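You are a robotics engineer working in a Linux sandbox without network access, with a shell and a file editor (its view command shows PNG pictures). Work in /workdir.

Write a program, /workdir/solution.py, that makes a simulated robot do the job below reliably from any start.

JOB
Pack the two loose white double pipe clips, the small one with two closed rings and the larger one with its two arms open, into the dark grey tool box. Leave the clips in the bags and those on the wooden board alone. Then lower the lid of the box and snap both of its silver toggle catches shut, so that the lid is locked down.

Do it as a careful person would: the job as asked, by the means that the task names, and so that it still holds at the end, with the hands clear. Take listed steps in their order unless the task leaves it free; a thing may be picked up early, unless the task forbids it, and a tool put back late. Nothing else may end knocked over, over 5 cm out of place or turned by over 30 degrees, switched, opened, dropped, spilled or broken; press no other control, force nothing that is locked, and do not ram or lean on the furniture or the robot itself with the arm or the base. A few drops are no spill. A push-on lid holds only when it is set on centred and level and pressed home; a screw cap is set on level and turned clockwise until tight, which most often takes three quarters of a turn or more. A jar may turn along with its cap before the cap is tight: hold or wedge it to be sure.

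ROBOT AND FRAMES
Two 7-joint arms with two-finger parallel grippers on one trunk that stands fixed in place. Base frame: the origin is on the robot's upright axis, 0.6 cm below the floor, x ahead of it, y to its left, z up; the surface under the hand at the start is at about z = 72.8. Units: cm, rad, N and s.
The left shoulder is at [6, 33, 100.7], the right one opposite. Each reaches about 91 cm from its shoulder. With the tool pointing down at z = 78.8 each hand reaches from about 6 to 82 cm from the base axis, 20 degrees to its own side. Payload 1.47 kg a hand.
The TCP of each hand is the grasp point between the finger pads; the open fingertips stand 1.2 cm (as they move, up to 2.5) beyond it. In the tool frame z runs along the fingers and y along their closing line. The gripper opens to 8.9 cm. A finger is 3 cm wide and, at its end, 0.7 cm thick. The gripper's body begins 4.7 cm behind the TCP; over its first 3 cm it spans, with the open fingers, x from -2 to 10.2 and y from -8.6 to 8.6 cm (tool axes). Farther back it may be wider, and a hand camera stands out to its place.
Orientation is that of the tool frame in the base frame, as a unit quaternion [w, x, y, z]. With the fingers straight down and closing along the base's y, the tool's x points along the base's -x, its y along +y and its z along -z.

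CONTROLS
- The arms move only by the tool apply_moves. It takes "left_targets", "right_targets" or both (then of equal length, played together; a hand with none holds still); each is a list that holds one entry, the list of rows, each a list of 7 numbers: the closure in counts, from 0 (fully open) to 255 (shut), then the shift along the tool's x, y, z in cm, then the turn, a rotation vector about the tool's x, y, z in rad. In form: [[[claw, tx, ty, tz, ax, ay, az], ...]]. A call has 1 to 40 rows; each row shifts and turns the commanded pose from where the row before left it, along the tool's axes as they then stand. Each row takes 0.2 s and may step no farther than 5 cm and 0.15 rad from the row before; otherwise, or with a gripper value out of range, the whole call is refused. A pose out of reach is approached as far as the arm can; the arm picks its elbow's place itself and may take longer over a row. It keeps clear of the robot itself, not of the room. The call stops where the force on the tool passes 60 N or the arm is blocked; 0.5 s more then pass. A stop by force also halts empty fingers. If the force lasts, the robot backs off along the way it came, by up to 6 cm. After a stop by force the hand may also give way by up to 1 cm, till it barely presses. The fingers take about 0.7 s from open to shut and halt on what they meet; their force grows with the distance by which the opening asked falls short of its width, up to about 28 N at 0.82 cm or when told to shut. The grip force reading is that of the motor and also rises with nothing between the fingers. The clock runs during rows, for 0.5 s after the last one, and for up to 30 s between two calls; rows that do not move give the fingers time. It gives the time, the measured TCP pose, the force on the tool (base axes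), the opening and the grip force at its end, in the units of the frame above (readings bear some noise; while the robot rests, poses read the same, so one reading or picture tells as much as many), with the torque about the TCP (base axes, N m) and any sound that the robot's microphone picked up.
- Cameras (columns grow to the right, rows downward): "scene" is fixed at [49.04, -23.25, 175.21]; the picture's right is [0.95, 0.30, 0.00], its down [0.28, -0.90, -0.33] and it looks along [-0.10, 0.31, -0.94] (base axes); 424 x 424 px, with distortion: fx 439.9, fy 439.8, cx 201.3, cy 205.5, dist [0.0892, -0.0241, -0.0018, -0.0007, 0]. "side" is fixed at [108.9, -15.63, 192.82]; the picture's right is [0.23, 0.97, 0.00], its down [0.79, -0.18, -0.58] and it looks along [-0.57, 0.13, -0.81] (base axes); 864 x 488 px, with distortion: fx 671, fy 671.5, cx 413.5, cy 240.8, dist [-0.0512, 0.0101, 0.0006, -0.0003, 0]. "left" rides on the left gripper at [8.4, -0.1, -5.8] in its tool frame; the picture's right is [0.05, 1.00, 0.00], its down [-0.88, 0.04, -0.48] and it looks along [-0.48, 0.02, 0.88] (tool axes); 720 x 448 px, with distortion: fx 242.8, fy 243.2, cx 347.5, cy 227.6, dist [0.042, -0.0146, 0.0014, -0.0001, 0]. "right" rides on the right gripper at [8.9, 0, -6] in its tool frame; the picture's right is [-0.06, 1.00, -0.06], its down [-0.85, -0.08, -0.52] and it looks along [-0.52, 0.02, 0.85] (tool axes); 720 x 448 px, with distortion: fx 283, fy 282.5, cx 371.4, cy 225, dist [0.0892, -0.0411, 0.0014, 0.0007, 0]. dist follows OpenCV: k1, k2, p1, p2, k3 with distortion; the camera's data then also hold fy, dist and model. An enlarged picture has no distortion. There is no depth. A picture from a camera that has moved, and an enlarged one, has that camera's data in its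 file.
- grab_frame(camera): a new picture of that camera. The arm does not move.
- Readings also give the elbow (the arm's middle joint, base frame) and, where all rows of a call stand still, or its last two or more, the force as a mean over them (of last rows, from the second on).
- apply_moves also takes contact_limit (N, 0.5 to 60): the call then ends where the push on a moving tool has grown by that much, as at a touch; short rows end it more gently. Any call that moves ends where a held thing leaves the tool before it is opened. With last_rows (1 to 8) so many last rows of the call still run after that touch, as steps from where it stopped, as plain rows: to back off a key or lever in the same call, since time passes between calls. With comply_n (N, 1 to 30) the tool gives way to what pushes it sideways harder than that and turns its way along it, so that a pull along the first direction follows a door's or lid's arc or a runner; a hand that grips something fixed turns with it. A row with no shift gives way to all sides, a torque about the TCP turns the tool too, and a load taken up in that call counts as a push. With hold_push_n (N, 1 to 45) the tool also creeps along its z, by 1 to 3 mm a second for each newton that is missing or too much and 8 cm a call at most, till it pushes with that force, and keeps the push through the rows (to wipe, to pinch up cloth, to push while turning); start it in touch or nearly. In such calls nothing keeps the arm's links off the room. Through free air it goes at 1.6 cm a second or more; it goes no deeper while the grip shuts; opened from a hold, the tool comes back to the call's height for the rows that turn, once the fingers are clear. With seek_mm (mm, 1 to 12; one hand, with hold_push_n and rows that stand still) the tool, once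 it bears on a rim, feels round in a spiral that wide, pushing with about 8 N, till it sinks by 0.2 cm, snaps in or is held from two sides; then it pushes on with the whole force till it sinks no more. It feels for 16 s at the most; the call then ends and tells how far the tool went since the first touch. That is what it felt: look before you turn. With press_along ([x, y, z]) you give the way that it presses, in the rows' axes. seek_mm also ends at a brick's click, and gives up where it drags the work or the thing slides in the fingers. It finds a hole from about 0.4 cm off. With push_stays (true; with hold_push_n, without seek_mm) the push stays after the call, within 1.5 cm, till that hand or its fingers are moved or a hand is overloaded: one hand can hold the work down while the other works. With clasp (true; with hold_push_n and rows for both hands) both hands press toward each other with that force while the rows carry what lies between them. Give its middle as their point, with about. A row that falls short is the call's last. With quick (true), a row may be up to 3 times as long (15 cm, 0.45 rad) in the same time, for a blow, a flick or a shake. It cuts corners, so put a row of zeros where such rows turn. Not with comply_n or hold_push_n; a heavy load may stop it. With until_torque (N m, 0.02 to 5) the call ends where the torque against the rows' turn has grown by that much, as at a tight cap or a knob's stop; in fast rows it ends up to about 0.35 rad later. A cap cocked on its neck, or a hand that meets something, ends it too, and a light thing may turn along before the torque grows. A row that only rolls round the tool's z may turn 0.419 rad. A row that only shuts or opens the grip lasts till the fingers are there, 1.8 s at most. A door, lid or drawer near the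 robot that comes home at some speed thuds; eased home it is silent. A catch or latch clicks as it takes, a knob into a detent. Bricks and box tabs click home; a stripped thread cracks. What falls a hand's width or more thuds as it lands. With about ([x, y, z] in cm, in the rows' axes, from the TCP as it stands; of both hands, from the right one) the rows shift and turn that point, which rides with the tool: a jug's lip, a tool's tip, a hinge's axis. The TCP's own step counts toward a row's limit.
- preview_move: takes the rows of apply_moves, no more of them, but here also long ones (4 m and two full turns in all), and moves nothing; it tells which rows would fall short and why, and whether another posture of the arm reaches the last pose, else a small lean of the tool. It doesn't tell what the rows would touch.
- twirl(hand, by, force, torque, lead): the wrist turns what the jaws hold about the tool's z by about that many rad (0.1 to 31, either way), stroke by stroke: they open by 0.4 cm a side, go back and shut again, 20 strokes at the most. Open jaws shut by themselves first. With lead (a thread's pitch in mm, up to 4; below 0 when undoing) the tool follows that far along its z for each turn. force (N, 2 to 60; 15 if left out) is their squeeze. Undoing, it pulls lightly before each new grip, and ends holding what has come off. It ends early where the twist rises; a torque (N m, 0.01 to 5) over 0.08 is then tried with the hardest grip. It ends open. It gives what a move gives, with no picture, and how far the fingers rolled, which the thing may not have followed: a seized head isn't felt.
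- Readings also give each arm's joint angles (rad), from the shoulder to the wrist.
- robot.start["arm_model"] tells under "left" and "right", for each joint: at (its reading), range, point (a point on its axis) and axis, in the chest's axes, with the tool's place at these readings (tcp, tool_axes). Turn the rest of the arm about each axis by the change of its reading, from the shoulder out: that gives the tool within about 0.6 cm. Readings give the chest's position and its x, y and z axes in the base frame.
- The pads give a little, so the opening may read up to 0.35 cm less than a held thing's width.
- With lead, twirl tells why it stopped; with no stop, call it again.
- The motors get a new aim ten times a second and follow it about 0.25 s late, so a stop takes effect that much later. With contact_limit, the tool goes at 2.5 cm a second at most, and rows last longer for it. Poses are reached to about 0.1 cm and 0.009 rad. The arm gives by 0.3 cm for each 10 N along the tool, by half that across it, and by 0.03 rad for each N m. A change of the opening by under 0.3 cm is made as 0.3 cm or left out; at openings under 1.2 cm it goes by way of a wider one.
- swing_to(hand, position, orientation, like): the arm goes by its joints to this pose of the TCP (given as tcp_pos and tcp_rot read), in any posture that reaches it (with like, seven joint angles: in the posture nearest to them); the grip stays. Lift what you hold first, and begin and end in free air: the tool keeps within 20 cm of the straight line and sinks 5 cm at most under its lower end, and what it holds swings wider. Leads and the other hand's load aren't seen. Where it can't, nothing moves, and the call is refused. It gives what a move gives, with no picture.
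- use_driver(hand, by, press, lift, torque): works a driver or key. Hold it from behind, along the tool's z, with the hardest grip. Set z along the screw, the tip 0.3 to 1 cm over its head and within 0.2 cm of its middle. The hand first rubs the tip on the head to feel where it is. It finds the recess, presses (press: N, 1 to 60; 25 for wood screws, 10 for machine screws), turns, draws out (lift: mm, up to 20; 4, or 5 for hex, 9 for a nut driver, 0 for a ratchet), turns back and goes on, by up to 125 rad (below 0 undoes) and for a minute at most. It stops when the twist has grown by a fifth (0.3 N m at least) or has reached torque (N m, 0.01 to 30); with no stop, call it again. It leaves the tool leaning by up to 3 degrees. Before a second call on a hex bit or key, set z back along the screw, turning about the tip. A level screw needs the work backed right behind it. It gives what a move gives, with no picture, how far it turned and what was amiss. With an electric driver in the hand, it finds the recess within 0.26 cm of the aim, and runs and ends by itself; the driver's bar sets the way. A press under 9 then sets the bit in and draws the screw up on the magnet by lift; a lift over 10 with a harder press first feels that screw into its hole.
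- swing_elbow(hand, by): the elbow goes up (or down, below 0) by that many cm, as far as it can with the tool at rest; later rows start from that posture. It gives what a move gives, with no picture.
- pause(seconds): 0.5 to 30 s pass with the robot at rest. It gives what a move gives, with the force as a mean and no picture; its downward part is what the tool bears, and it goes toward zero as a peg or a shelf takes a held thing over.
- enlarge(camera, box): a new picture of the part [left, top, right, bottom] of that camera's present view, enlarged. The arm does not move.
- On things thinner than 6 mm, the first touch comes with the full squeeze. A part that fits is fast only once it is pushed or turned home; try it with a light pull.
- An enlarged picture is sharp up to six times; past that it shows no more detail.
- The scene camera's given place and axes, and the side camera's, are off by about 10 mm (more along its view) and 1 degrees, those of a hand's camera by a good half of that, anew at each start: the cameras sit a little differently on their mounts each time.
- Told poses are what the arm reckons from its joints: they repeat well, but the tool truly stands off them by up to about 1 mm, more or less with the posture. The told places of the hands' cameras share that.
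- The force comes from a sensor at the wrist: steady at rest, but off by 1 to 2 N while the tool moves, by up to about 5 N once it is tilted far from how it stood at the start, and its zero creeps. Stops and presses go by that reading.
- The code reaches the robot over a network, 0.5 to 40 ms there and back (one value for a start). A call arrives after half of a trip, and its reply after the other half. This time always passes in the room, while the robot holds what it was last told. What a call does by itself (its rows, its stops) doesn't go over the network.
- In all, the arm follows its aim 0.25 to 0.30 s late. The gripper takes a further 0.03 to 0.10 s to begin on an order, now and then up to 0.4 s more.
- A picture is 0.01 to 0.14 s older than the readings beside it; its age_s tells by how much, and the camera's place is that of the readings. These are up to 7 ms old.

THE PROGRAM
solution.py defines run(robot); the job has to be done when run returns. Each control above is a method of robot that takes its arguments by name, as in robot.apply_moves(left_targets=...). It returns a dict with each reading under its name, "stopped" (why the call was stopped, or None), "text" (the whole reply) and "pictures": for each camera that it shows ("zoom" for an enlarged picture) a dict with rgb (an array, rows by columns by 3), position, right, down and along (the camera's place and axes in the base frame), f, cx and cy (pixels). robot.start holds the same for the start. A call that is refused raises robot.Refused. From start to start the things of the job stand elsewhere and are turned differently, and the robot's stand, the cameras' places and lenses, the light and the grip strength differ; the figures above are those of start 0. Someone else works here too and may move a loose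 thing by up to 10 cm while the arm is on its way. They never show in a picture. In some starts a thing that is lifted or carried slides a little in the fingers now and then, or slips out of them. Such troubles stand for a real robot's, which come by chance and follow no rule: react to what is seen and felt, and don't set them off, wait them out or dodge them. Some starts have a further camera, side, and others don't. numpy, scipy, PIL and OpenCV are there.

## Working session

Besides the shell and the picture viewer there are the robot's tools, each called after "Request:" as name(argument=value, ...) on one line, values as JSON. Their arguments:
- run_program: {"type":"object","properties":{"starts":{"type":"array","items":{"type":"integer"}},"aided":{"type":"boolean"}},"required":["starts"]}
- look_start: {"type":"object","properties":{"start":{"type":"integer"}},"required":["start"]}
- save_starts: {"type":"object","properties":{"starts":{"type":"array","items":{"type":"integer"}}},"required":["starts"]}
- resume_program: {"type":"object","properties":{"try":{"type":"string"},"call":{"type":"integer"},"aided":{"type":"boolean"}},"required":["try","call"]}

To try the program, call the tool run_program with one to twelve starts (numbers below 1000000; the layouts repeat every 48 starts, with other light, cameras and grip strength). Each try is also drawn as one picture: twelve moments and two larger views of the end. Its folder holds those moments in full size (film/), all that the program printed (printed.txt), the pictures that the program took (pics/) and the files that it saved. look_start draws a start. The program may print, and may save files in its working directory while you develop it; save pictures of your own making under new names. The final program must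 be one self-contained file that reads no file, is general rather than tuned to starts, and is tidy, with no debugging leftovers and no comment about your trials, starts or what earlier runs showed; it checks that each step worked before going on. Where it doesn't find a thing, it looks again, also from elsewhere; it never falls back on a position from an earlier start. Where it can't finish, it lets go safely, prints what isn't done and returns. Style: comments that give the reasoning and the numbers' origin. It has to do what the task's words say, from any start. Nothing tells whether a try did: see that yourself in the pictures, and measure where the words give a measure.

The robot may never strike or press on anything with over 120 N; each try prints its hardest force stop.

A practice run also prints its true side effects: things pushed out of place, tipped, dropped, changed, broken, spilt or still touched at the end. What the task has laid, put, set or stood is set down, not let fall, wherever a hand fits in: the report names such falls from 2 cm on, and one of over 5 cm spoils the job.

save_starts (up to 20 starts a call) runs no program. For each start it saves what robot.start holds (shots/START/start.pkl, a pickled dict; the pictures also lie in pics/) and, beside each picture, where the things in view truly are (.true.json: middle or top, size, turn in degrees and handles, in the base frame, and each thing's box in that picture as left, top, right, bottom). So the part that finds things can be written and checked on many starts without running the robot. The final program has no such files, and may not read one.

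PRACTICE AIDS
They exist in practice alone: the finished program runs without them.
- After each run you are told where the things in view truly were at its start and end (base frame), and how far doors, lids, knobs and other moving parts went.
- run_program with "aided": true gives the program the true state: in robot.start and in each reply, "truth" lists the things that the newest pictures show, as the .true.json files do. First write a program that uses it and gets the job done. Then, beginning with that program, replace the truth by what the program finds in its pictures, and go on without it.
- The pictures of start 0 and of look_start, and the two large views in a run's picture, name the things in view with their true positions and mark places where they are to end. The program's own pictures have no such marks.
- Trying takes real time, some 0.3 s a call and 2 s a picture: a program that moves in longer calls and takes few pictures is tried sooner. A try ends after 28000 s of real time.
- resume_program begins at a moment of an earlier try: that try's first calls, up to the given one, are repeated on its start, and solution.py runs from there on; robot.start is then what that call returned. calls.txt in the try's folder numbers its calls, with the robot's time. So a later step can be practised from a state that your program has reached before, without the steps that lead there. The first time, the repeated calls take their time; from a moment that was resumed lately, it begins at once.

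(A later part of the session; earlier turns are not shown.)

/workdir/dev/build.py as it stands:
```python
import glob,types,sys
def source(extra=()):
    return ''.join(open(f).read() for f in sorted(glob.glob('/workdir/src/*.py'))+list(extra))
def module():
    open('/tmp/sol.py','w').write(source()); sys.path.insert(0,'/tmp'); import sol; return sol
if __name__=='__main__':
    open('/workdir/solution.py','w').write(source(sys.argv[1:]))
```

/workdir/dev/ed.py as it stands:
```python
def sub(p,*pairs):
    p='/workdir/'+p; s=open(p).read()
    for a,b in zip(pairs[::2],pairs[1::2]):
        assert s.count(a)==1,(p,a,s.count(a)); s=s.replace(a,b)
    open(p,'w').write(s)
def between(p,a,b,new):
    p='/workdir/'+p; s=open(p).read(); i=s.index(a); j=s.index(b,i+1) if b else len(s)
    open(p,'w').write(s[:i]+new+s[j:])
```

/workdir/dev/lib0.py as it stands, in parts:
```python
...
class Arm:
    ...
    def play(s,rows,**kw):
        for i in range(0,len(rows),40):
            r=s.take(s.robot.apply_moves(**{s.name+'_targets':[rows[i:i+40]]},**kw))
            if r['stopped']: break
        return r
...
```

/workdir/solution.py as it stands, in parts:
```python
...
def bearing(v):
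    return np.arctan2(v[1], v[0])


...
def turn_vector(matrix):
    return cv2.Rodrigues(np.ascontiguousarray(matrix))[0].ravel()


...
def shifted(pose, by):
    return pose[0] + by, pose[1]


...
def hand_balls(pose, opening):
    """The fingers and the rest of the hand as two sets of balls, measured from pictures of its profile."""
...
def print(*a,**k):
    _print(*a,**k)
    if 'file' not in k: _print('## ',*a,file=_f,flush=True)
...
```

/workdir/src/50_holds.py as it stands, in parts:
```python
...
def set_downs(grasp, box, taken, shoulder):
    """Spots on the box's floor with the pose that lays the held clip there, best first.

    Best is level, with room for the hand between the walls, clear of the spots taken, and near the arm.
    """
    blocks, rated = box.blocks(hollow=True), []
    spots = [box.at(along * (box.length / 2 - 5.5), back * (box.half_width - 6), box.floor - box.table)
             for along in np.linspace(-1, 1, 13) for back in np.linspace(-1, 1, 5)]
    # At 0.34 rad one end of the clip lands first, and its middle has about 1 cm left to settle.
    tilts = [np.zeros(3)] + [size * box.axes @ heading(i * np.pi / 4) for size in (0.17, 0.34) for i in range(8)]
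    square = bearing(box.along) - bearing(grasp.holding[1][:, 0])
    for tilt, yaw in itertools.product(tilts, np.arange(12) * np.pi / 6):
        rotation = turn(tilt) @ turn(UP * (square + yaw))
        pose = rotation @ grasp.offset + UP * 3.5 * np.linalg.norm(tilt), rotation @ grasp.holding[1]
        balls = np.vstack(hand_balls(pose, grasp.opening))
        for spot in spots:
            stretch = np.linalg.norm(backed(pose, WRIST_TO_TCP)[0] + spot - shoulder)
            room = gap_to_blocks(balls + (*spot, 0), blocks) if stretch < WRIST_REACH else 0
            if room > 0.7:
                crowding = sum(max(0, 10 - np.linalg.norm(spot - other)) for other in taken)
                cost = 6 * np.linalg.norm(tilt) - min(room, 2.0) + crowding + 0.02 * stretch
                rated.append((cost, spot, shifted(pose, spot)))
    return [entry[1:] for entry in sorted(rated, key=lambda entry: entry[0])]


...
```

```bash
cd /workdir && python3 - <<'E'
import sys; sys.path.insert(0,'dev')
from ed import sub
sub('src/50_holds.py',
'''    Best is level, with room for the hand between the walls, clear of the spots taken, and near the arm.
''',
'''    Best is level, with room for the hand between the walls, and clear of the spots taken. Of equal ones, those near
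    the arm and with little turning come first, which keeps the carry short and low.
''',
'''        balls = np.vstack(hand_balls(pose, grasp.opening))
        for spot in spots:
''',
'''        balls, turning = np.vstack(hand_balls(pose, grasp.opening)), np.linalg.norm(turn_vector(rotation))
        for spot in spots:
''',
'''crowding + 0.02 * stretch
''','''crowding + 0.02 * stretch + 0.1 * turning
''')
E
python3 dev/build.py; awk 'length>120' solution.py; time python3 dev/e_plan.py $(seq 0 47) -c > /tmp/c2.txt; grep -o "CARRY[0-9/]*" /tmp/c2.txt | sed 's/CARRY//' | sort -t/ -k2 -n | tr '\n' ' '; grep '!!' /tmp/c2.txt; grep -o " d[0-9]* " /tmp/c2.txt | sort | uniq -c | tr '\n' ' '
```

```text
10/18 10/18 11/18 11/18 6/18 7/18 8/18 9/18 10/19 10/19 10/19 10/19 10/19 10/19 11/19 11/19 12/19 12/19 13/19 13/19 13/19 14/19 14/19 18/19 24/19 32/19 35/19 6/19 6/19 7/19 8/19 8/19 8/19 8/19 9/19 9/19 9/19 9/19 10/20 10/20 10/20 10/20 11/20 11/20 11/20 11/20 15/20 16/20 16/20 35/20 6/20 6/20 7/20 8/20 8/20 8/20 8/20 9/20 9/20 9/20 9/20 9/20 9/20 9/20 9/20 10/21 10/21 11/21 11/21 12/21 12/21 15/21 17/21 19/21 6/21 7/21 7/21 8/21 9/21 14/22 14/22 7/22 8/22 13/23 14/23 22/25 33/25 11/26 16/27 17/28 32/51 40/56 39/59 35/67 33/68 33/70      14  d10       18  d11       10  d12        1  d3        1  d5        1  d8        3  d9  
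real	4m3.994s
user	7m52.698s
sys	0m0.808s
```

```bash
cd /workdir && python3 - <<'E'
import sys; sys.path.insert(0,'dev')
from ed import sub
sub('src/50_holds.py',
'''    the arm and with little turning come first, which keeps the carry short and low.
    """
''',
'''    the arm and with little roll of the wrist come first, which keeps the carry short and low.
    """
    def roll(p, R):
        """The last joint's angle, roughly, counted from the end of its range (camera toward the shoulder)."""
        return (bearing(R[:, 0]) - bearing(shoulder - p)) % (2 * np.pi)

''',
'''        balls, turning = np.vstack(hand_balls(pose, grasp.opening)), np.linalg.norm(turn_vector(rotation))
''',
'''        balls = np.vstack(hand_balls(pose, grasp.opening))
''',
'''                cost = 6 * np.linalg.norm(tilt) - min(room, 2.0) + crowding + 0.02 * stretch + 0.1 * turning
''','''                # Midway to the joint's middle, as the range's ends leave the arm no play.
                rolling = abs(roll(*shifted(pose, spot)) - (roll(*grasp.holding) + np.pi) / 2)
                cost = 6 * np.linalg.norm(tilt) - min(room, 2.0) + crowding + 0.02 * stretch + 0.1 * rolling
''')
E
python3 dev/build.py; awk 'length>120' solution.py; time python3 dev/e_plan.py $(seq 0 47) -c > /tmp/c2.txt; grep -o "CARRY[0-9/]*" /tmp/c2.txt | sed 's/CARRY//' | sort -t/ -k2 -n | tr '\n' ' '; grep '!!' /tmp/c2.txt; grep -o " d[0-9]* " /tmp/c2.txt | sort | uniq -c | tr '\n' ' '; grep " d[3-8] \|CARRY[0-9]*/[3-9]" /tmp/c2.txt | cut -c1-90
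```

```text
10/18 10/18 10/18 11/18 11/18 6/18 8/18 10/19 10/19 10/19 10/19 10/19 10/19 10/19 11/19 11/19 12/19 12/19 13/19 13/19 13/19 13/19 14/19 15/19 15/19 17/19 18/19 20/19 24/19 29/19 6/19 7/19 8/19 8/19 8/19 9/19 9/19 9/19 9/19 10/20 10/20 10/20 10/20 11/20 11/20 12/20 12/20 13/20 15/20 16/20 16/20 6/20 7/20 8/20 8/20 8/20 9/20 9/20 9/20 9/20 9/20 9/20 9/20 10/21 10/21 10/21 11/21 12/21 12/21 14/21 14/21 17/21 19/21 19/21 22/21 6/21 7/21 8/21 9/21 12/22 14/22 14/22 14/22 13/23 22/25 10/26 11/27 16/27 16/27 21/27 22/27 17/28 23/35 32/35 32/51 39/60      11  d10       18  d11       15  d12        1  d3        1  d5        1  d8        1  d9  14 [60.  8.] 12 r0.0 CARRY8/20 r0.0 CARRY39/60 d11 l-clamp(1.0,0.0,1.0) l(0.6,0.0)h0.28,0.
25 [53. 15.] -7 r0.0 CARRY32/35 r0.0 CARRY13/19 d12 r-clamp(-1.0,0.0,-1.0) r(0.6,0.0)h0.28
27 [53. 37.] 14 r0.2 CARRY15/20 r0.2 CARRY16/20 d3 l-pinch(1.0,0.6,1.0,0.95) r-clamp(-1.0,
38 [60. 22.] 5 r0.0 CARRY7/21 r0.0 CARRY14/22 d8 l-pinch(1.0,0.6,1.0,0.95) r-clamp(-1.0,0.
39 [49.  0.] -159 r0.0 CARRY13/23 r0.6 CARRY32/51 d5 r-clamp(1.0,0.0,1.0) l(0.6,-0.5)h0.28
40 [53.  8.] -12 r0.0 CARRY8/19 r0.0 CARRY23/35 d11 r-clamp(-1.0,0.0,-1.0) r(0.6,0.0)h0.28
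real	3m48.075s
user	7m25.536s
sys	0m1.103s
```

```bash
cd /workdir && python3 - <<'E'
import sys; sys.path.insert(0,'dev')
from ed import sub
sub('src/50_holds.py',
'''                # Midway to the joint's middle, as the range's ends leave the arm no play.
''','''                # The best roll lies half way to the joint's middle, as the ends of its range leave the arm no play.
''')
E
python3 dev/build.py; grep -c "development wrapper" solution.py; awk 'length>120' solution.py; python3 -m pyflakes solution.py 2>&1 | head; grep -n -i "open(\|pickle\|truth\|\btrial\|\bstart [0-9]" solution.py; md5sum solution.py; python3 -c "
L=[39,27,23,34,7,10,36,42,14,25,19,2]
print([240000+4800*i+l for i,l in enumerate(L)])"
```

```text
0
python3.13: No module named pyflakes
81b5a7cf4e75c7a25a00146b689a3e5c  solution.py
[240039, 244827, 249623, 254434, 259207, 264010, 268836, 273642, 278414, 283225, 288019, 292802]
```

Request:
run_program(starts=[240039,244827,249623,254434,259207,264010,268836,273642,278414,283225,288019,292802])

```text
start 240039: the program ran to its end; ended at 333 s after 172 calls; force stops 0; side effects: none; picture: runs/044_start240039/film.png
truly, at the start (base frame, cm): small double pipe clip middle [40.5, -44.5, 82.3], turned 24.0 degrees; tool box top [49.3, 0.4, 82.0], turned 111.0 degrees; large double pipe clip middle [54.3, -32.7, 82.4], turned 38.0 degrees; tool box lid middle [32.5, -6.0, 104.1], turned to 105.0 degrees (shut 0.0, open 105.0); left tool box catch middle [66.4, -5.5, 91.3], turned to 80.0 degrees (shut 0.0, open 80.0); right tool box catch middle [58.1, 16.3, 91.3], turned to 80.0 degrees (shut 0.0, open 80.0)
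truly, at the end (base frame, cm): small double pipe clip middle [49.3, -7.5, 82.7], turned 112.0 degrees; tool box top [49.2, 0.3, 82.0], turned 110.0 degrees; large double pipe clip middle [52.8, -15.1, 82.7], turned 86.0 degrees; tool box lid middle [49.7, 0.5, 98.1], turned to -0.0 degrees (shut 0.0, open 105.0); left tool box catch middle [64.2, -6.6, 94.1], turned to 0.0 degrees (shut 0.0, open 80.0); right tool box catch middle [56.2, 15.3, 94.1], turned to 0.0 degrees (shut 0.0, open 80.0)
truly, parts that move: tool box lid turns from 0 (shut) to 105 (open) degrees: 105 at the start, -0 to 105 on the way, -0 at the end; left tool box catch turns from 0 (shut) to 80 (open) degrees: 80 at the start, -0 to 80 on the way, 0 at the end; right tool box catch turns from 0 (shut) to 80 (open) degrees: 80 at the start, 0 to 80 on the way, 0 at the end; small loose clip left lid turns from 0 (shut) to 150 (open) degrees: -0 at the start, -0 to -0 on the way, -0 at the end; small clip jaw turns from -5 (shut) to 20 (open) degrees: -5 at the start, -5 to -5 on the way, -5 at the end; small loose clip right lid turns from 0 (shut) to 150 (open) degrees: -0 at the start, -0 to -0 on the way, -0 at the end; large loose clip left lid turns from 0 (shut) to 150 (open) degrees: 97 at the start, 97 to 97 on the way, 97 at the end; large push-fit coupler collet slides from 0 (shut) to 1 (open) mm: -0 at the start, -0 to -0 on the way, -0 at the end
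Setback: the box may have been moved.
Both clips are in the box, the lid is down and both catches have clicked shut.

start 244827: the program ran to its end; ended at 252 s after 166 calls; force stops 0; side effects: none; picture: runs/044_start244827/film.png
truly, at the start (base frame, cm): small double pipe clip middle [49.0, -22.7, 78.7], turned 51.0 degrees; tool box top [53.4, 37.4, 78.4], turned -76.0 degrees; large double pipe clip middle [71.5, -25.9, 78.8], turned 80.0 degrees; tool box lid middle [70.5, 41.8, 100.1], turned to 105.0 degrees (shut 0.0, open 105.0); left tool box catch middle [37.3, 45.2, 87.5], turned to 80.0 degrees (shut 0.0, open 80.0); right tool box catch middle [43.1, 22.9, 87.5], turned to 80.0 degrees (shut 0.0, open 80.0)
truly, at the end (base frame, cm): small double pipe clip middle [58.5, 29.0, 79.1], turned 75.0 degrees; tool box top [53.1, 37.5, 78.4], turned -75.0 degrees; large double pipe clip middle [55.4, 30.4, 79.2], turned 77.0 degrees; tool box lid middle [52.6, 37.4, 94.2], turned to -0.0 degrees (shut 0.0, open 105.0); left tool box catch middle [39.0, 45.6, 90.2], turned to 0.0 degrees (shut 0.0, open 80.0); right tool box catch middle [45.0, 23.4, 90.2], turned to 0.0 degrees (shut 0.0, open 80.0); tool box middle [53.1, 37.5, 84.0], turned -75.0 degrees
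truly, parts that move: tool box lid turns from 0 (shut) to 105 (open) degrees: 105 at the start, -0 to 105 on the way, -0 at the end; left tool box catch turns from 0 (shut) to 80 (open) degrees: 80 at the start, 0 to 80 on the way, 0 at the end; right tool box catch turns from 0 (shut) to 80 (open) degrees: 80 at the start, 0 to 80 on the way, 0 at the end; small loose clip right lid turns from 0 (shut) to 150 (open) degrees: -0 at the start, -0 to -0 on the way, -0 at the end; small loose clip left lid turns from 0 (shut) to 150 (open) degrees: -0 at the start, -0 to -0 on the way, -0 at the end; small clip jaw turns from -5 (shut) to 20 (open) degrees: -5 at the start, -5 to -5 on the way, -5 at the end; large loose clip left lid turns from 0 (shut) to 150 (open) degrees: 97 at the start, 92.9 to 97 on the way, 92.9 at the end; large loose clip right lid turns from 0 (shut) to 150 (open) degrees: 70 at the start, 70 to 70 on the way, 70 at the end
Both clips are in the box, the lid is down and both catches have clicked shut.

start 249623: the program ran to its end; ended at 259 s after 147 calls; force stops 0; side effects: none; picture: runs/044_start249623/film.png
truly, at the start (base frame, cm): small double pipe clip middle [34.2, -18.4, 79.8], turned 100.0 degrees; tool box top [39.5, 12.6, 79.4], turned -90.0 degrees; large double pipe clip middle [37.0, -34.2, 79.9], turned 164.0 degrees; tool box lid middle [57.5, 12.6, 101.8], turned to 105.0 degrees (shut 0.0, open 105.0); left tool box catch middle [25.7, 24.3, 89.1], turned to 80.0 degrees (shut 0.0, open 80.0); right tool box catch middle [25.5, 1.1, 89.1], turned to 80.0 degrees (shut 0.0, open 80.0)
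truly, at the end (base frame, cm): small double pipe clip middle [39.0, 3.0, 80.2], turned -121.0 degrees; tool box top [39.5, 12.6, 79.4], turned -91.0 degrees; large double pipe clip middle [39.5, 13.0, 80.3], turned 119.0 degrees; tool box lid middle [39.0, 12.6, 96.2], turned to -0.0 degrees (shut 0.0, open 105.0); left tool box catch middle [28.0, 24.3, 92.0], turned to 0.0 degrees (shut 0.0, open 80.0); right tool box catch middle [27.8, 1.2, 92.0], turned to 0.0 degrees (shut 0.0, open 80.0)
truly, parts that move: tool box lid turns from 0 (shut) to 105 (open) degrees: 105 at the start, -0 to 105 on the way, -0 at the end; left tool box catch turns from 0 (shut) to 80 (open) degrees: 80 at the start, -0 to 80 on the way, 0 at the end; right tool box catch turns from 0 (shut) to 80 (open) degrees: 80 at the start, -0 to 80 on the way, 0 at the end; small clip jaw turns from -5 (shut) to 20 (open) degrees: -5 at the start, -5 to -5 on the way, -5 at the end; small loose clip left lid turns from 0 (shut) to 150 (open) degrees: -0 at the start, -0 to -0 on the way, -0 at the end; small loose clip right lid turns from 0 (shut) to 150 (open) degrees: -0 at the start, -0 to -0 on the way, -0 at the end; large clip jaw turns from -5 (shut) to 20 (open) degrees: -5 at the start, -5 to -5 on the way, -5 at the end; large loose clip right lid turns from 0 (shut) to 150 (open) degrees: 70 at the start, 70 to 70 on the way, 70 at the end
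Both clips are in the box, the lid is down and both catches have clicked shut.

start 254434: the program ran to its end; ended at 239 s after 142 calls; force stops 0; side effects: none; picture: runs/044_start254434/film.png
truly, at the start (base frame, cm): small double pipe clip middle [51.2, -36.0, 74.0], turned 170.0 degrees; tool box top [50.3, 2.0, 73.7], turned 86.0 degrees; large double pipe clip middle [49.4, -22.3, 74.1], turned 67.0 degrees; tool box lid middle [33.7, 3.2, 94.3], turned to 105.0 degrees (shut 0.0, open 105.0); left tool box catch middle [62.3, -9.7, 82.5], turned to 80.0 degrees (shut 0.0, open 80.0); right tool box catch middle [63.9, 11.7, 82.5], turned to 80.0 degrees (shut 0.0, open 80.0)
truly, at the end (base frame, cm): small double pipe clip middle [49.6, -4.7, 74.4], turned -123.0 degrees; tool box top [50.3, 1.9, 73.7], turned 86.0 degrees; large double pipe clip middle [48.9, 7.1, 74.4], turned 116.0 degrees; tool box lid middle [50.7, 1.9, 88.9], turned to -0.0 degrees (shut 0.0, open 105.0); left tool box catch middle [60.3, -9.5, 85.1], turned to 0.0 degrees (shut 0.0, open 80.0); right tool box catch middle [61.8, 11.9, 85.1], turned to 0.0 degrees (shut 0.0, open 80.0)
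truly, parts that move: tool box lid turns from 0 (shut) to 105 (open) degrees: 105 at the start, -0 to 105 on the way, -0 at the end; left tool box catch turns from 0 (shut) to 80 (open) degrees: 80 at the start, 0 to 80 on the way, 0 at the end; right tool box catch turns from 0 (shut) to 80 (open) degrees: 80 at the start, -0 to 80 on the way, 0 at the end; small loose clip right lid turns from 0 (shut) to 150 (open) degrees: -0 at the start, -0 to -0 on the way, -0 at the end; small loose clip left lid turns from 0 (shut) to 150 (open) degrees: -0 at the start, -0 to -0 on the way, -0 at the end; large loose clip left lid turns from 0 (shut) to 150 (open) degrees: 97 at the start, 97 to 97 on the way, 97 at the end; large loose clip right lid turns from 0 (shut) to 150 (open) degrees: 70 at the start, 70 to 70 on the way, 70 at the end; small push-fit elbow collet slides from 0 (shut) to 1 (open) mm: -0 at the start, -0 to -0 on the way, -0 at the end
Both clips are in the box, the lid is down and both catches have clicked shut.

start 259207: the program ran to its end; ended at 242 s after 145 calls; force stops 0; side effects: none; picture: runs/044_start259207/film.png
truly, at the start (base frame, cm): small double pipe clip middle [46.7, -33.6, 72.6], turned -91.0 degrees; tool box top [50.2, -5.7, 72.3], turned 66.0 degrees; large double pipe clip middle [61.9, -42.7, 72.7], turned -74.0 degrees; tool box lid middle [35.7, 0.6, 92.1], turned to 105.0 degrees (shut 0.0, open 105.0); left tool box catch middle [57.2, -19.7, 81.0], turned to 80.0 degrees (shut 0.0, open 80.0); right tool box catch middle [65.2, -1.3, 81.0], turned to 80.0 degrees (shut 0.0, open 80.0)
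truly, at the end (base frame, cm): small double pipe clip middle [47.2, -13.5, 73.0], turned 98.0 degrees; tool box top [50.3, -6.1, 72.3], turned 67.0 degrees; large double pipe clip middle [49.5, -3.4, 73.1], turned 38.0 degrees; tool box lid middle [50.7, -6.2, 87.3], turned to -0.0 degrees (shut 0.0, open 105.0); left tool box catch middle [55.6, -19.2, 83.6], turned to 0.0 degrees (shut 0.0, open 80.0); right tool box catch middle [63.4, -0.8, 83.6], turned to 0.0 degrees (shut 0.0, open 80.0)
truly, parts that move: tool box lid turns from 0 (shut) to 105 (open) degrees: 105 at the start, -0 to 105 on the way, -0 at the end; left tool box catch turns from 0 (shut) to 80 (open) degrees: 80 at the start, 0 to 80 on the way, 0 at the end; right tool box catch turns from 0 (shut) to 80 (open) degrees: 80 at the start, 0 to 80 on the way, 0 at the end; small loose clip right lid turns from 0 (shut) to 150 (open) degrees: -0 at the start, -0 to -0 on the way, -0 at the end; small loose clip left lid turns from 0 (shut) to 150 (open) degrees: -0 at the start, -0 to -0 on the way, -0 at the end; small clip jaw turns from -5 (shut) to 20 (open) degrees: -5 at the start, -5 to -5 on the way, -5 at the end; large clip jaw turns from -5 (shut) to 20 (open) degrees: -5 at the start, -5 to -5 on the way, -5 at the end; large loose clip left lid turns from 0 (shut) to 150 (open) degrees: 97 at the start, 97 to 97 on the way, 97 at the end
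Both clips are in the box, the lid is down and both catches have clicked shut.

start 264010: the program ran to its end; ended at 237 s after 144 calls; force stops 0; side effects: none; picture: runs/044_start264010/film.png
truly, at the start (base frame, cm): small double pipe clip middle [47.7, -27.6, 80.1], turned -129.0 degrees; tool box top [52.2, 8.9, 79.8], turned -92.0 degrees; large double pipe clip middle [35.0, -41.5, 80.1], turned 99.0 degrees; tool box lid middle [71.4, 8.4, 103.8], turned to 105.0 degrees (shut 0.0, open 105.0); left tool box catch middle [37.8, 21.6, 90.3], turned to 80.0 degrees (shut 0.0, open 80.0); right tool box catch middle [37.1, -2.9, 90.3], turned to 80.0 degrees (shut 0.0, open 80.0)
truly, at the end (base frame, cm): small double pipe clip middle [51.8, -2.2, 80.5], turned -30.0 degrees; tool box top [52.2, 8.8, 79.8], turned -91.0 degrees; large double pipe clip middle [52.3, 9.0, 80.6], turned 89.0 degrees; tool box lid middle [51.7, 8.8, 97.9], turned to -0.0 degrees (shut 0.0, open 105.0); left tool box catch middle [40.2, 21.4, 93.4], turned to 0.0 degrees (shut 0.0, open 80.0); right tool box catch middle [39.7, -3.2, 93.4], turned to 0.0 degrees (shut 0.0, open 80.0)
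truly, parts that move: tool box lid turns from 0 (shut) to 105 (open) degrees: 105 at the start, -0 to 105 on the way, -0 at the end; left tool box catch turns from 0 (shut) to 80 (open) degrees: 80 at the start, 0 to 80 on the way, 0 at the end; right tool box catch turns from 0 (shut) to 80 (open) degrees: 80 at the start, 0 to 80 on the way, 0 at the end; small clip jaw turns from -5 (shut) to 20 (open) degrees: -5 at the start, -5 to -5 on the way, -5 at the end; small loose clip right lid turns from 0 (shut) to 150 (open) degrees: -0 at the start, -0 to -0 on the way, -0 at the end; small loose clip left lid turns from 0 (shut) to 150 (open) degrees: -0 at the start, -0 to -0 on the way, -0 at the end; large loose clip right lid turns from 0 (shut) to 150 (open) degrees: 70 at the start, 70 to 70 on the way, 70 at the end; large clip jaw turns from -5 (shut) to 20 (open) degrees: -5 at the start, -5 to -5 on the way, -5 at the end
Both clips are in the box, the lid is down and both catches have clicked shut.

start 268836: the program ran to its end; ended at 250 s after 158 calls; force stops 0; side effects: none; picture: runs/044_start268836/film.png
truly, at the start (base frame, cm): small double pipe clip middle [53.2, -30.5, 73.0], turned 1.0 degrees; tool box top [61.0, 14.2, 72.6], turned -84.0 degrees; large double pipe clip middle [57.8, -18.5, 73.0], turned 176.0 degrees; tool box lid middle [77.3, 15.9, 92.5], turned to 105.0 degrees (shut 0.0, open 105.0); left tool box catch middle [47.4, 23.4, 80.9], turned to 80.0 degrees (shut 0.0, open 80.0); right tool box catch middle [49.7, 2.3, 80.9], turned to 80.0 degrees (shut 0.0, open 80.0)
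truly, at the end (base frame, cm): small double pipe clip middle [63.0, 5.8, 73.3], turned 68.0 degrees; tool box top [61.5, 14.6, 72.6], turned -83.0 degrees; large double pipe clip middle [61.3, 17.0, 73.4], turned 68.0 degrees; tool box lid middle [61.0, 14.5, 86.9], turned to -0.0 degrees (shut 0.0, open 105.0); left tool box catch middle [49.6, 23.8, 83.4], turned to 0.0 degrees (shut 0.0, open 80.0); right tool box catch middle [52.2, 2.7, 83.4], turned to 0.0 degrees (shut 0.0, open 80.0)
truly, parts that move: tool box lid turns from 0 (shut) to 105 (open) degrees: 105 at the start, -0 to 105 on the way, -0 at the end; left tool box catch turns from 0 (shut) to 80 (open) degrees: 80 at the start, 0 to 80 on the way, 0 at the end; right tool box catch turns from 0 (shut) to 80 (open) degrees: 80 at the start, -0 to 80 on the way, 0 at the end; small loose clip left lid turns from 0 (shut) to 150 (open) degrees: -0 at the start, -0 to -0 on the way, -0 at the end; small loose clip right lid turns from 0 (shut) to 150 (open) degrees: -0 at the start, -0 to -0 on the way, -0 at the end; large loose clip right lid turns from 0 (shut) to 150 (open) degrees: 70 at the start, 70 to 70 on the way, 70 at the end; large loose clip left lid turns from 0 (shut) to 150 (open) degrees: 97 at the start, 96.1 to 97 on the way, 96.1 at the end; small push-fit elbow collet slides from 0 (shut) to 1 (open) mm: -0 at the start, -0 to -0 on the way, -0 at the end
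Both clips are in the box, the lid is down and both catches have clicked shut.

start 273642: the program ran to its end; ended at 255 s after 153 calls; force stops 0; side effects: none; picture: runs/044_start273642/film.png
truly, at the start (base frame, cm): small double pipe clip middle [50.3, -20.0, 81.4], turned -150.0 degrees; tool box top [53.8, 17.9, 81.1], turned -88.0 degrees; large double pipe clip middle [49.7, -10.7, 81.5], turned -102.0 degrees; tool box lid middle [72.8, 18.7, 103.9], turned to 105.0 degrees (shut 0.0, open 105.0); left tool box catch middle [38.6, 29.8, 90.3], turned to 80.0 degrees (shut 0.0, open 80.0); right tool box catch middle [39.7, 4.7, 90.3], turned to 80.0 degrees (shut 0.0, open 80.0)
truly, at the end (base frame, cm): small double pipe clip middle [54.8, 7.2, 81.8], turned -146.0 degrees; tool box top [54.2, 18.0, 81.1], turned -87.0 degrees; large double pipe clip middle [51.2, 17.9, 81.9], turned -56.0 degrees; tool box lid middle [53.7, 17.9, 97.1], turned to -0.0 degrees (shut 0.0, open 105.0); left tool box catch middle [41.0, 29.8, 93.1], turned to 0.0 degrees (shut 0.0, open 80.0); right tool box catch middle [42.4, 4.7, 93.1], turned to 0.0 degrees (shut 0.0, open 80.0)
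truly, parts that move: tool box lid turns from 0 (shut) to 105 (open) degrees: 105 at the start, -0 to 105 on the way, -0 at the end; left tool box catch turns from 0 (shut) to 80 (open) degrees: 80 at the start, 0 to 80 on the way, 0 at the end; right tool box catch turns from 0 (shut) to 80 (open) degrees: 80 at the start, 0 to 80 on the way, 0 at the end; large clip jaw turns from -5 (shut) to 20 (open) degrees: -5 at the start, -5 to -5 on the way, -5 at the end; large loose clip left lid turns from 0 (shut) to 150 (open) degrees: 97 at the start, 97 to 97 on the way, 97 at the end; large clip jaw turns from -5 (shut) to 20 (open) degrees: -5 at the start, -5 to -5 on the way, -5 at the end; large loose clip right lid turns from 0 (shut) to 150 (open) degrees: 70 at the start, 70 to 70 on the way, 70 at the end; small clip jaw turns from -5 (shut) to 20 (open) degrees: -5 at the start, -5 to -5 on the way, -5 at the end
Both clips are in the box, the lid is down and both catches have clicked shut.

start 278414: the program ran to its end; ended at 242 s after 146 calls; force stops 0; side effects: none; picture: runs/044_start278414/film.png
truly, at the start (base frame, cm): small double pipe clip middle [64.1, -29.4, 74.0], turned -82.0 degrees; tool box top [60.1, 8.1, 73.7], turned -78.0 degrees; large double pipe clip middle [63.0, -17.9, 74.0], turned 104.0 degrees; tool box lid middle [76.4, 11.7, 94.8], turned to 105.0 degrees (shut 0.0, open 105.0); left tool box catch middle [45.3, 15.7, 83.2], turned to 80.0 degrees (shut 0.0, open 80.0); right tool box catch middle [49.9, -4.9, 83.2], turned to 80.0 degrees (shut 0.0, open 80.0)
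truly, at the end (base frame, cm): small double pipe clip middle [60.6, 2.0, 74.4], turned -48.0 degrees; tool box top [59.5, 8.5, 73.7], turned -78.0 degrees; large double pipe clip middle [58.9, 13.0, 74.4], turned 101.0 degrees; tool box lid middle [59.1, 8.4, 90.0], turned to -0.0 degrees (shut 0.0, open 105.0); left tool box catch middle [46.9, 16.6, 85.9], turned to 0.0 degrees (shut 0.0, open 80.0); right tool box catch middle [51.3, -4.1, 85.9], turned to 0.0 degrees (shut 0.0, open 80.0)
truly, parts that move: tool box lid turns from 0 (shut) to 105 (open) degrees: 105 at the start, -0 to 105 on the way, -0 at the end; left tool box catch turns from 0 (shut) to 80 (open) degrees: 80 at the start, 0 to 80 on the way, 0 at the end; right tool box catch turns from 0 (shut) to 80 (open) degrees: 80 at the start, 0 to 80 on the way, 0 at the end; small clip jaw turns from -5 (shut) to 20 (open) degrees: -5 at the start, -5 to -5 on the way, -5 at the end; small clip jaw turns from -5 (shut) to 20 (open) degrees: -5 at the start, -5 to -5 on the way, -5 at the end; small loose clip left lid turns from 0 (shut) to 150 (open) degrees: -0 at the start, -0 to -0 on the way, -0 at the end; small loose clip right lid turns from 0 (shut) to 150 (open) degrees: -0 at the start, -0 to -0 on the way, -0 at the end; large loose clip left lid turns from 0 (shut) to 150 (open) degrees: 97 at the start, 97 to 97 on the way, 97 at the end
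Both clips are in the box, the lid is down and both catches have clicked shut.

start 283225: the program ran to its end; ended at 250 s after 156 calls; force stops 0; side effects: none; picture: runs/044_start283225/film.png
truly, at the start (base frame, cm): small double pipe clip middle [63.6, -42.7, 72.9], turned -102.0 degrees; tool box top [53.2, 14.6, 72.6], turned -97.0 degrees; large double pipe clip middle [45.4, -33.1, 73.0], turned 28.0 degrees; tool box lid middle [69.9, 12.5, 93.2], turned to 105.0 degrees (shut 0.0, open 105.0); left tool box catch middle [41.6, 27.1, 81.2], turned to 80.0 degrees (shut 0.0, open 80.0); right tool box catch middle [38.9, 5.3, 81.2], turned to 80.0 degrees (shut 0.0, open 80.0)
truly, at the end (base frame, cm): small double pipe clip middle [52.5, 5.1, 73.3], turned 53.0 degrees; tool box top [53.3, 14.5, 72.6], turned -97.0 degrees; large double pipe clip middle [53.5, 16.9, 73.4], turned 54.0 degrees; tool box lid middle [52.8, 14.5, 87.5], turned to -0.0 degrees (shut 0.0, open 105.0); left tool box catch middle [43.6, 26.7, 83.8], turned to 0.0 degrees (shut 0.0, open 80.0); right tool box catch middle [41.1, 4.8, 83.8], turned to 0.0 degrees (shut 0.0, open 80.0)
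truly, parts that move: tool box lid turns from 0 (shut) to 105 (open) degrees: 105 at the start, -0 to 105 on the way, -0 at the end; left tool box catch turns from 0 (shut) to 80 (open) degrees: 80 at the start, 0 to 80 on the way, 0 at the end; right tool box catch turns from 0 (shut) to 80 (open) degrees: 80 at the start, 0 to 80 on the way, 0 at the end; large loose clip left lid turns from 0 (shut) to 150 (open) degrees: 97 at the start, 97 to 97 on the way, 97 at the end; large clip jaw turns from -5 (shut) to 20 (open) degrees: -5 at the start, -5 to -5 on the way, -5 at the end; large loose clip right lid turns from 0 (shut) to 150 (open) degrees: 70 at the start, 70 to 70 on the way, 70 at the end; large clip jaw turns from -5 (shut) to 20 (open) degrees: -5 at the start, -5 to -5 on the way, -5 at the end; large clip jaw turns from -5 (shut) to 20 (open) degrees: -5 at the start, -5 to -5 on the way, -5 at the end
Both clips are in the box, the lid is down and both catches have clicked shut.

start 288019: the program ran to its end; ended at 228 s after 148 calls; force stops 0; side effects: none; picture: runs/044_start288019/film.png
truly, at the start (base frame, cm): small double pipe clip middle [59.0, -17.2, 71.5], turned -109.0 degrees; tool box top [49.3, 27.9, 71.2], turned -80.0 degrees; large double pipe clip middle [46.6, -31.5, 71.6], turned 64.0 degrees; tool box lid middle [65.5, 30.8, 91.2], turned to 105.0 degrees (shut 0.0, open 105.0); left tool box catch middle [34.9, 36.3, 79.4], turned to 80.0 degrees (shut 0.0, open 80.0); right tool box catch middle [38.7, 15.1, 79.4], turned to 80.0 degrees (shut 0.0, open 80.0)
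truly, at the end (base frame, cm): small double pipe clip middle [50.8, 19.1, 71.9], turned -109.0 degrees; tool box top [49.5, 27.8, 71.2], turned -79.0 degrees; large double pipe clip middle [49.0, 27.4, 71.9], turned 71.0 degrees; tool box lid middle [49.1, 27.7, 85.4], turned to -0.0 degrees (shut 0.0, open 105.0); left tool box catch middle [36.9, 36.4, 81.9], turned to 0.0 degrees (shut 0.0, open 80.0); right tool box catch middle [40.9, 15.2, 81.9], turned to 0.0 degrees (shut 0.0, open 80.0)
truly, parts that move: tool box lid turns from 0 (shut) to 105 (open) degrees: 105 at the start, -0 to 105 on the way, -0 at the end; left tool box catch turns from 0 (shut) to 80 (open) degrees: 80 at the start, 0 to 80 on the way, 0 at the end; right tool box catch turns from 0 (shut) to 80 (open) degrees: 80 at the start, 0 to 80 on the way, 0 at the end; small clip jaw turns from -5 (shut) to 20 (open) degrees: -5 at the start, -5 to -5 on the way, -5 at the end; small loose clip right lid turns from 0 (shut) to 150 (open) degrees: -0 at the start, -0 to -0 on the way, -0 at the end; small loose clip left lid turns from 0 (shut) to 150 (open) degrees: -0 at the start, -0 to -0 on the way, -0 at the end; large loose clip right lid turns from 0 (shut) to 150 (open) degrees: 70 at the start, 70 to 70 on the way, 70 at the end; large clip jaw turns from -5 (shut) to 20 (open) degrees: -5 at the start, -5 to -5 on the way, -5 at the end
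Both clips are in the box, the lid is down and both catches have clicked shut.

start 292802: the program ran to its end; ended at 250 s after 161 calls; force stops 0; side effects: none; picture: runs/044_start292802/film.png
truly, at the start (base frame, cm): small double pipe clip middle [50.6, -27.2, 73.8], turned 142.0 degrees; tool box top [55.7, 15.4, 73.5], turned -82.0 degrees; large double pipe clip middle [47.8, -37.4, 73.8], turned 68.0 degrees; tool box lid middle [73.0, 17.7, 95.2], turned to 105.0 degrees (shut 0.0, open 105.0); left tool box catch middle [41.0, 24.7, 82.9], turned to 80.0 degrees (shut 0.0, open 80.0); right tool box catch middle [43.9, 2.5, 82.9], turned to 80.0 degrees (shut 0.0, open 80.0)
truly, at the end (base frame, cm): small double pipe clip middle [57.0, 6.1, 74.2], turned 98.0 degrees; tool box top [55.6, 15.4, 73.5], turned -83.0 degrees; large double pipe clip middle [55.4, 17.8, 74.2], turned 67.0 degrees; tool box lid middle [55.1, 15.3, 89.7], turned to -0.0 degrees (shut 0.0, open 105.0); left tool box catch middle [43.1, 25.0, 85.7], turned to 0.0 degrees (shut 0.0, open 80.0); right tool box catch middle [45.9, 2.9, 85.7], turned to 0.0 degrees (shut 0.0, open 80.0)
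truly, parts that move: tool box lid turns from 0 (shut) to 105 (open) degrees: 105 at the start, -0 to 105 on the way, -0 at the end; left tool box catch turns from 0 (shut) to 80 (open) degrees: 80 at the start, 0 to 80 on the way, 0 at the end; right tool box catch turns from 0 (shut) to 80 (open) degrees: 80 at the start, 0 to 80 on the way, 0 at the end; small clip jaw turns from -5 (shut) to 20 (open) degrees: -5 at the start, -5 to -5 on the way, -5 at the end; small loose clip right lid turns from 0 (shut) to 150 (open) degrees: -0 at the start, -0 to -0 on the way, -0 at the end; large loose clip right lid turns from 0 (shut) to 150 (open) degrees: 70 at the start, 68.6 to 70 on the way, 68.8 at the end; small loose clip left lid turns from 0 (shut) to 150 (open) degrees: -0 at the start, -0 to -0 on the way, -0 at the end; large clip jaw turns from -5 (shut) to 20 (open) degrees: -5 at the start, -5 to -5 on the way, -5 at the end
Both clips are in the box, the lid is down and both catches have clicked shut.
```

```bash
cd /workdir && md5sum solution.py && wc solution.py && ls runs | tail -15 && grep -n "open(\|truth\|pickle\|imwrite\|savez" solution.py
```

```text
81b5a7cf4e75c7a25a00146b689a3e5c  solution.py
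 1758 11890 93392 solution.py
043_start190028
043_start190037
043_start190044
044_start240039
044_start244827
044_start249623
044_start254434
044_start259207
044_start264010
044_start268836
044_start273642
044_start278414
044_start283225
044_start288019
044_start292802
```

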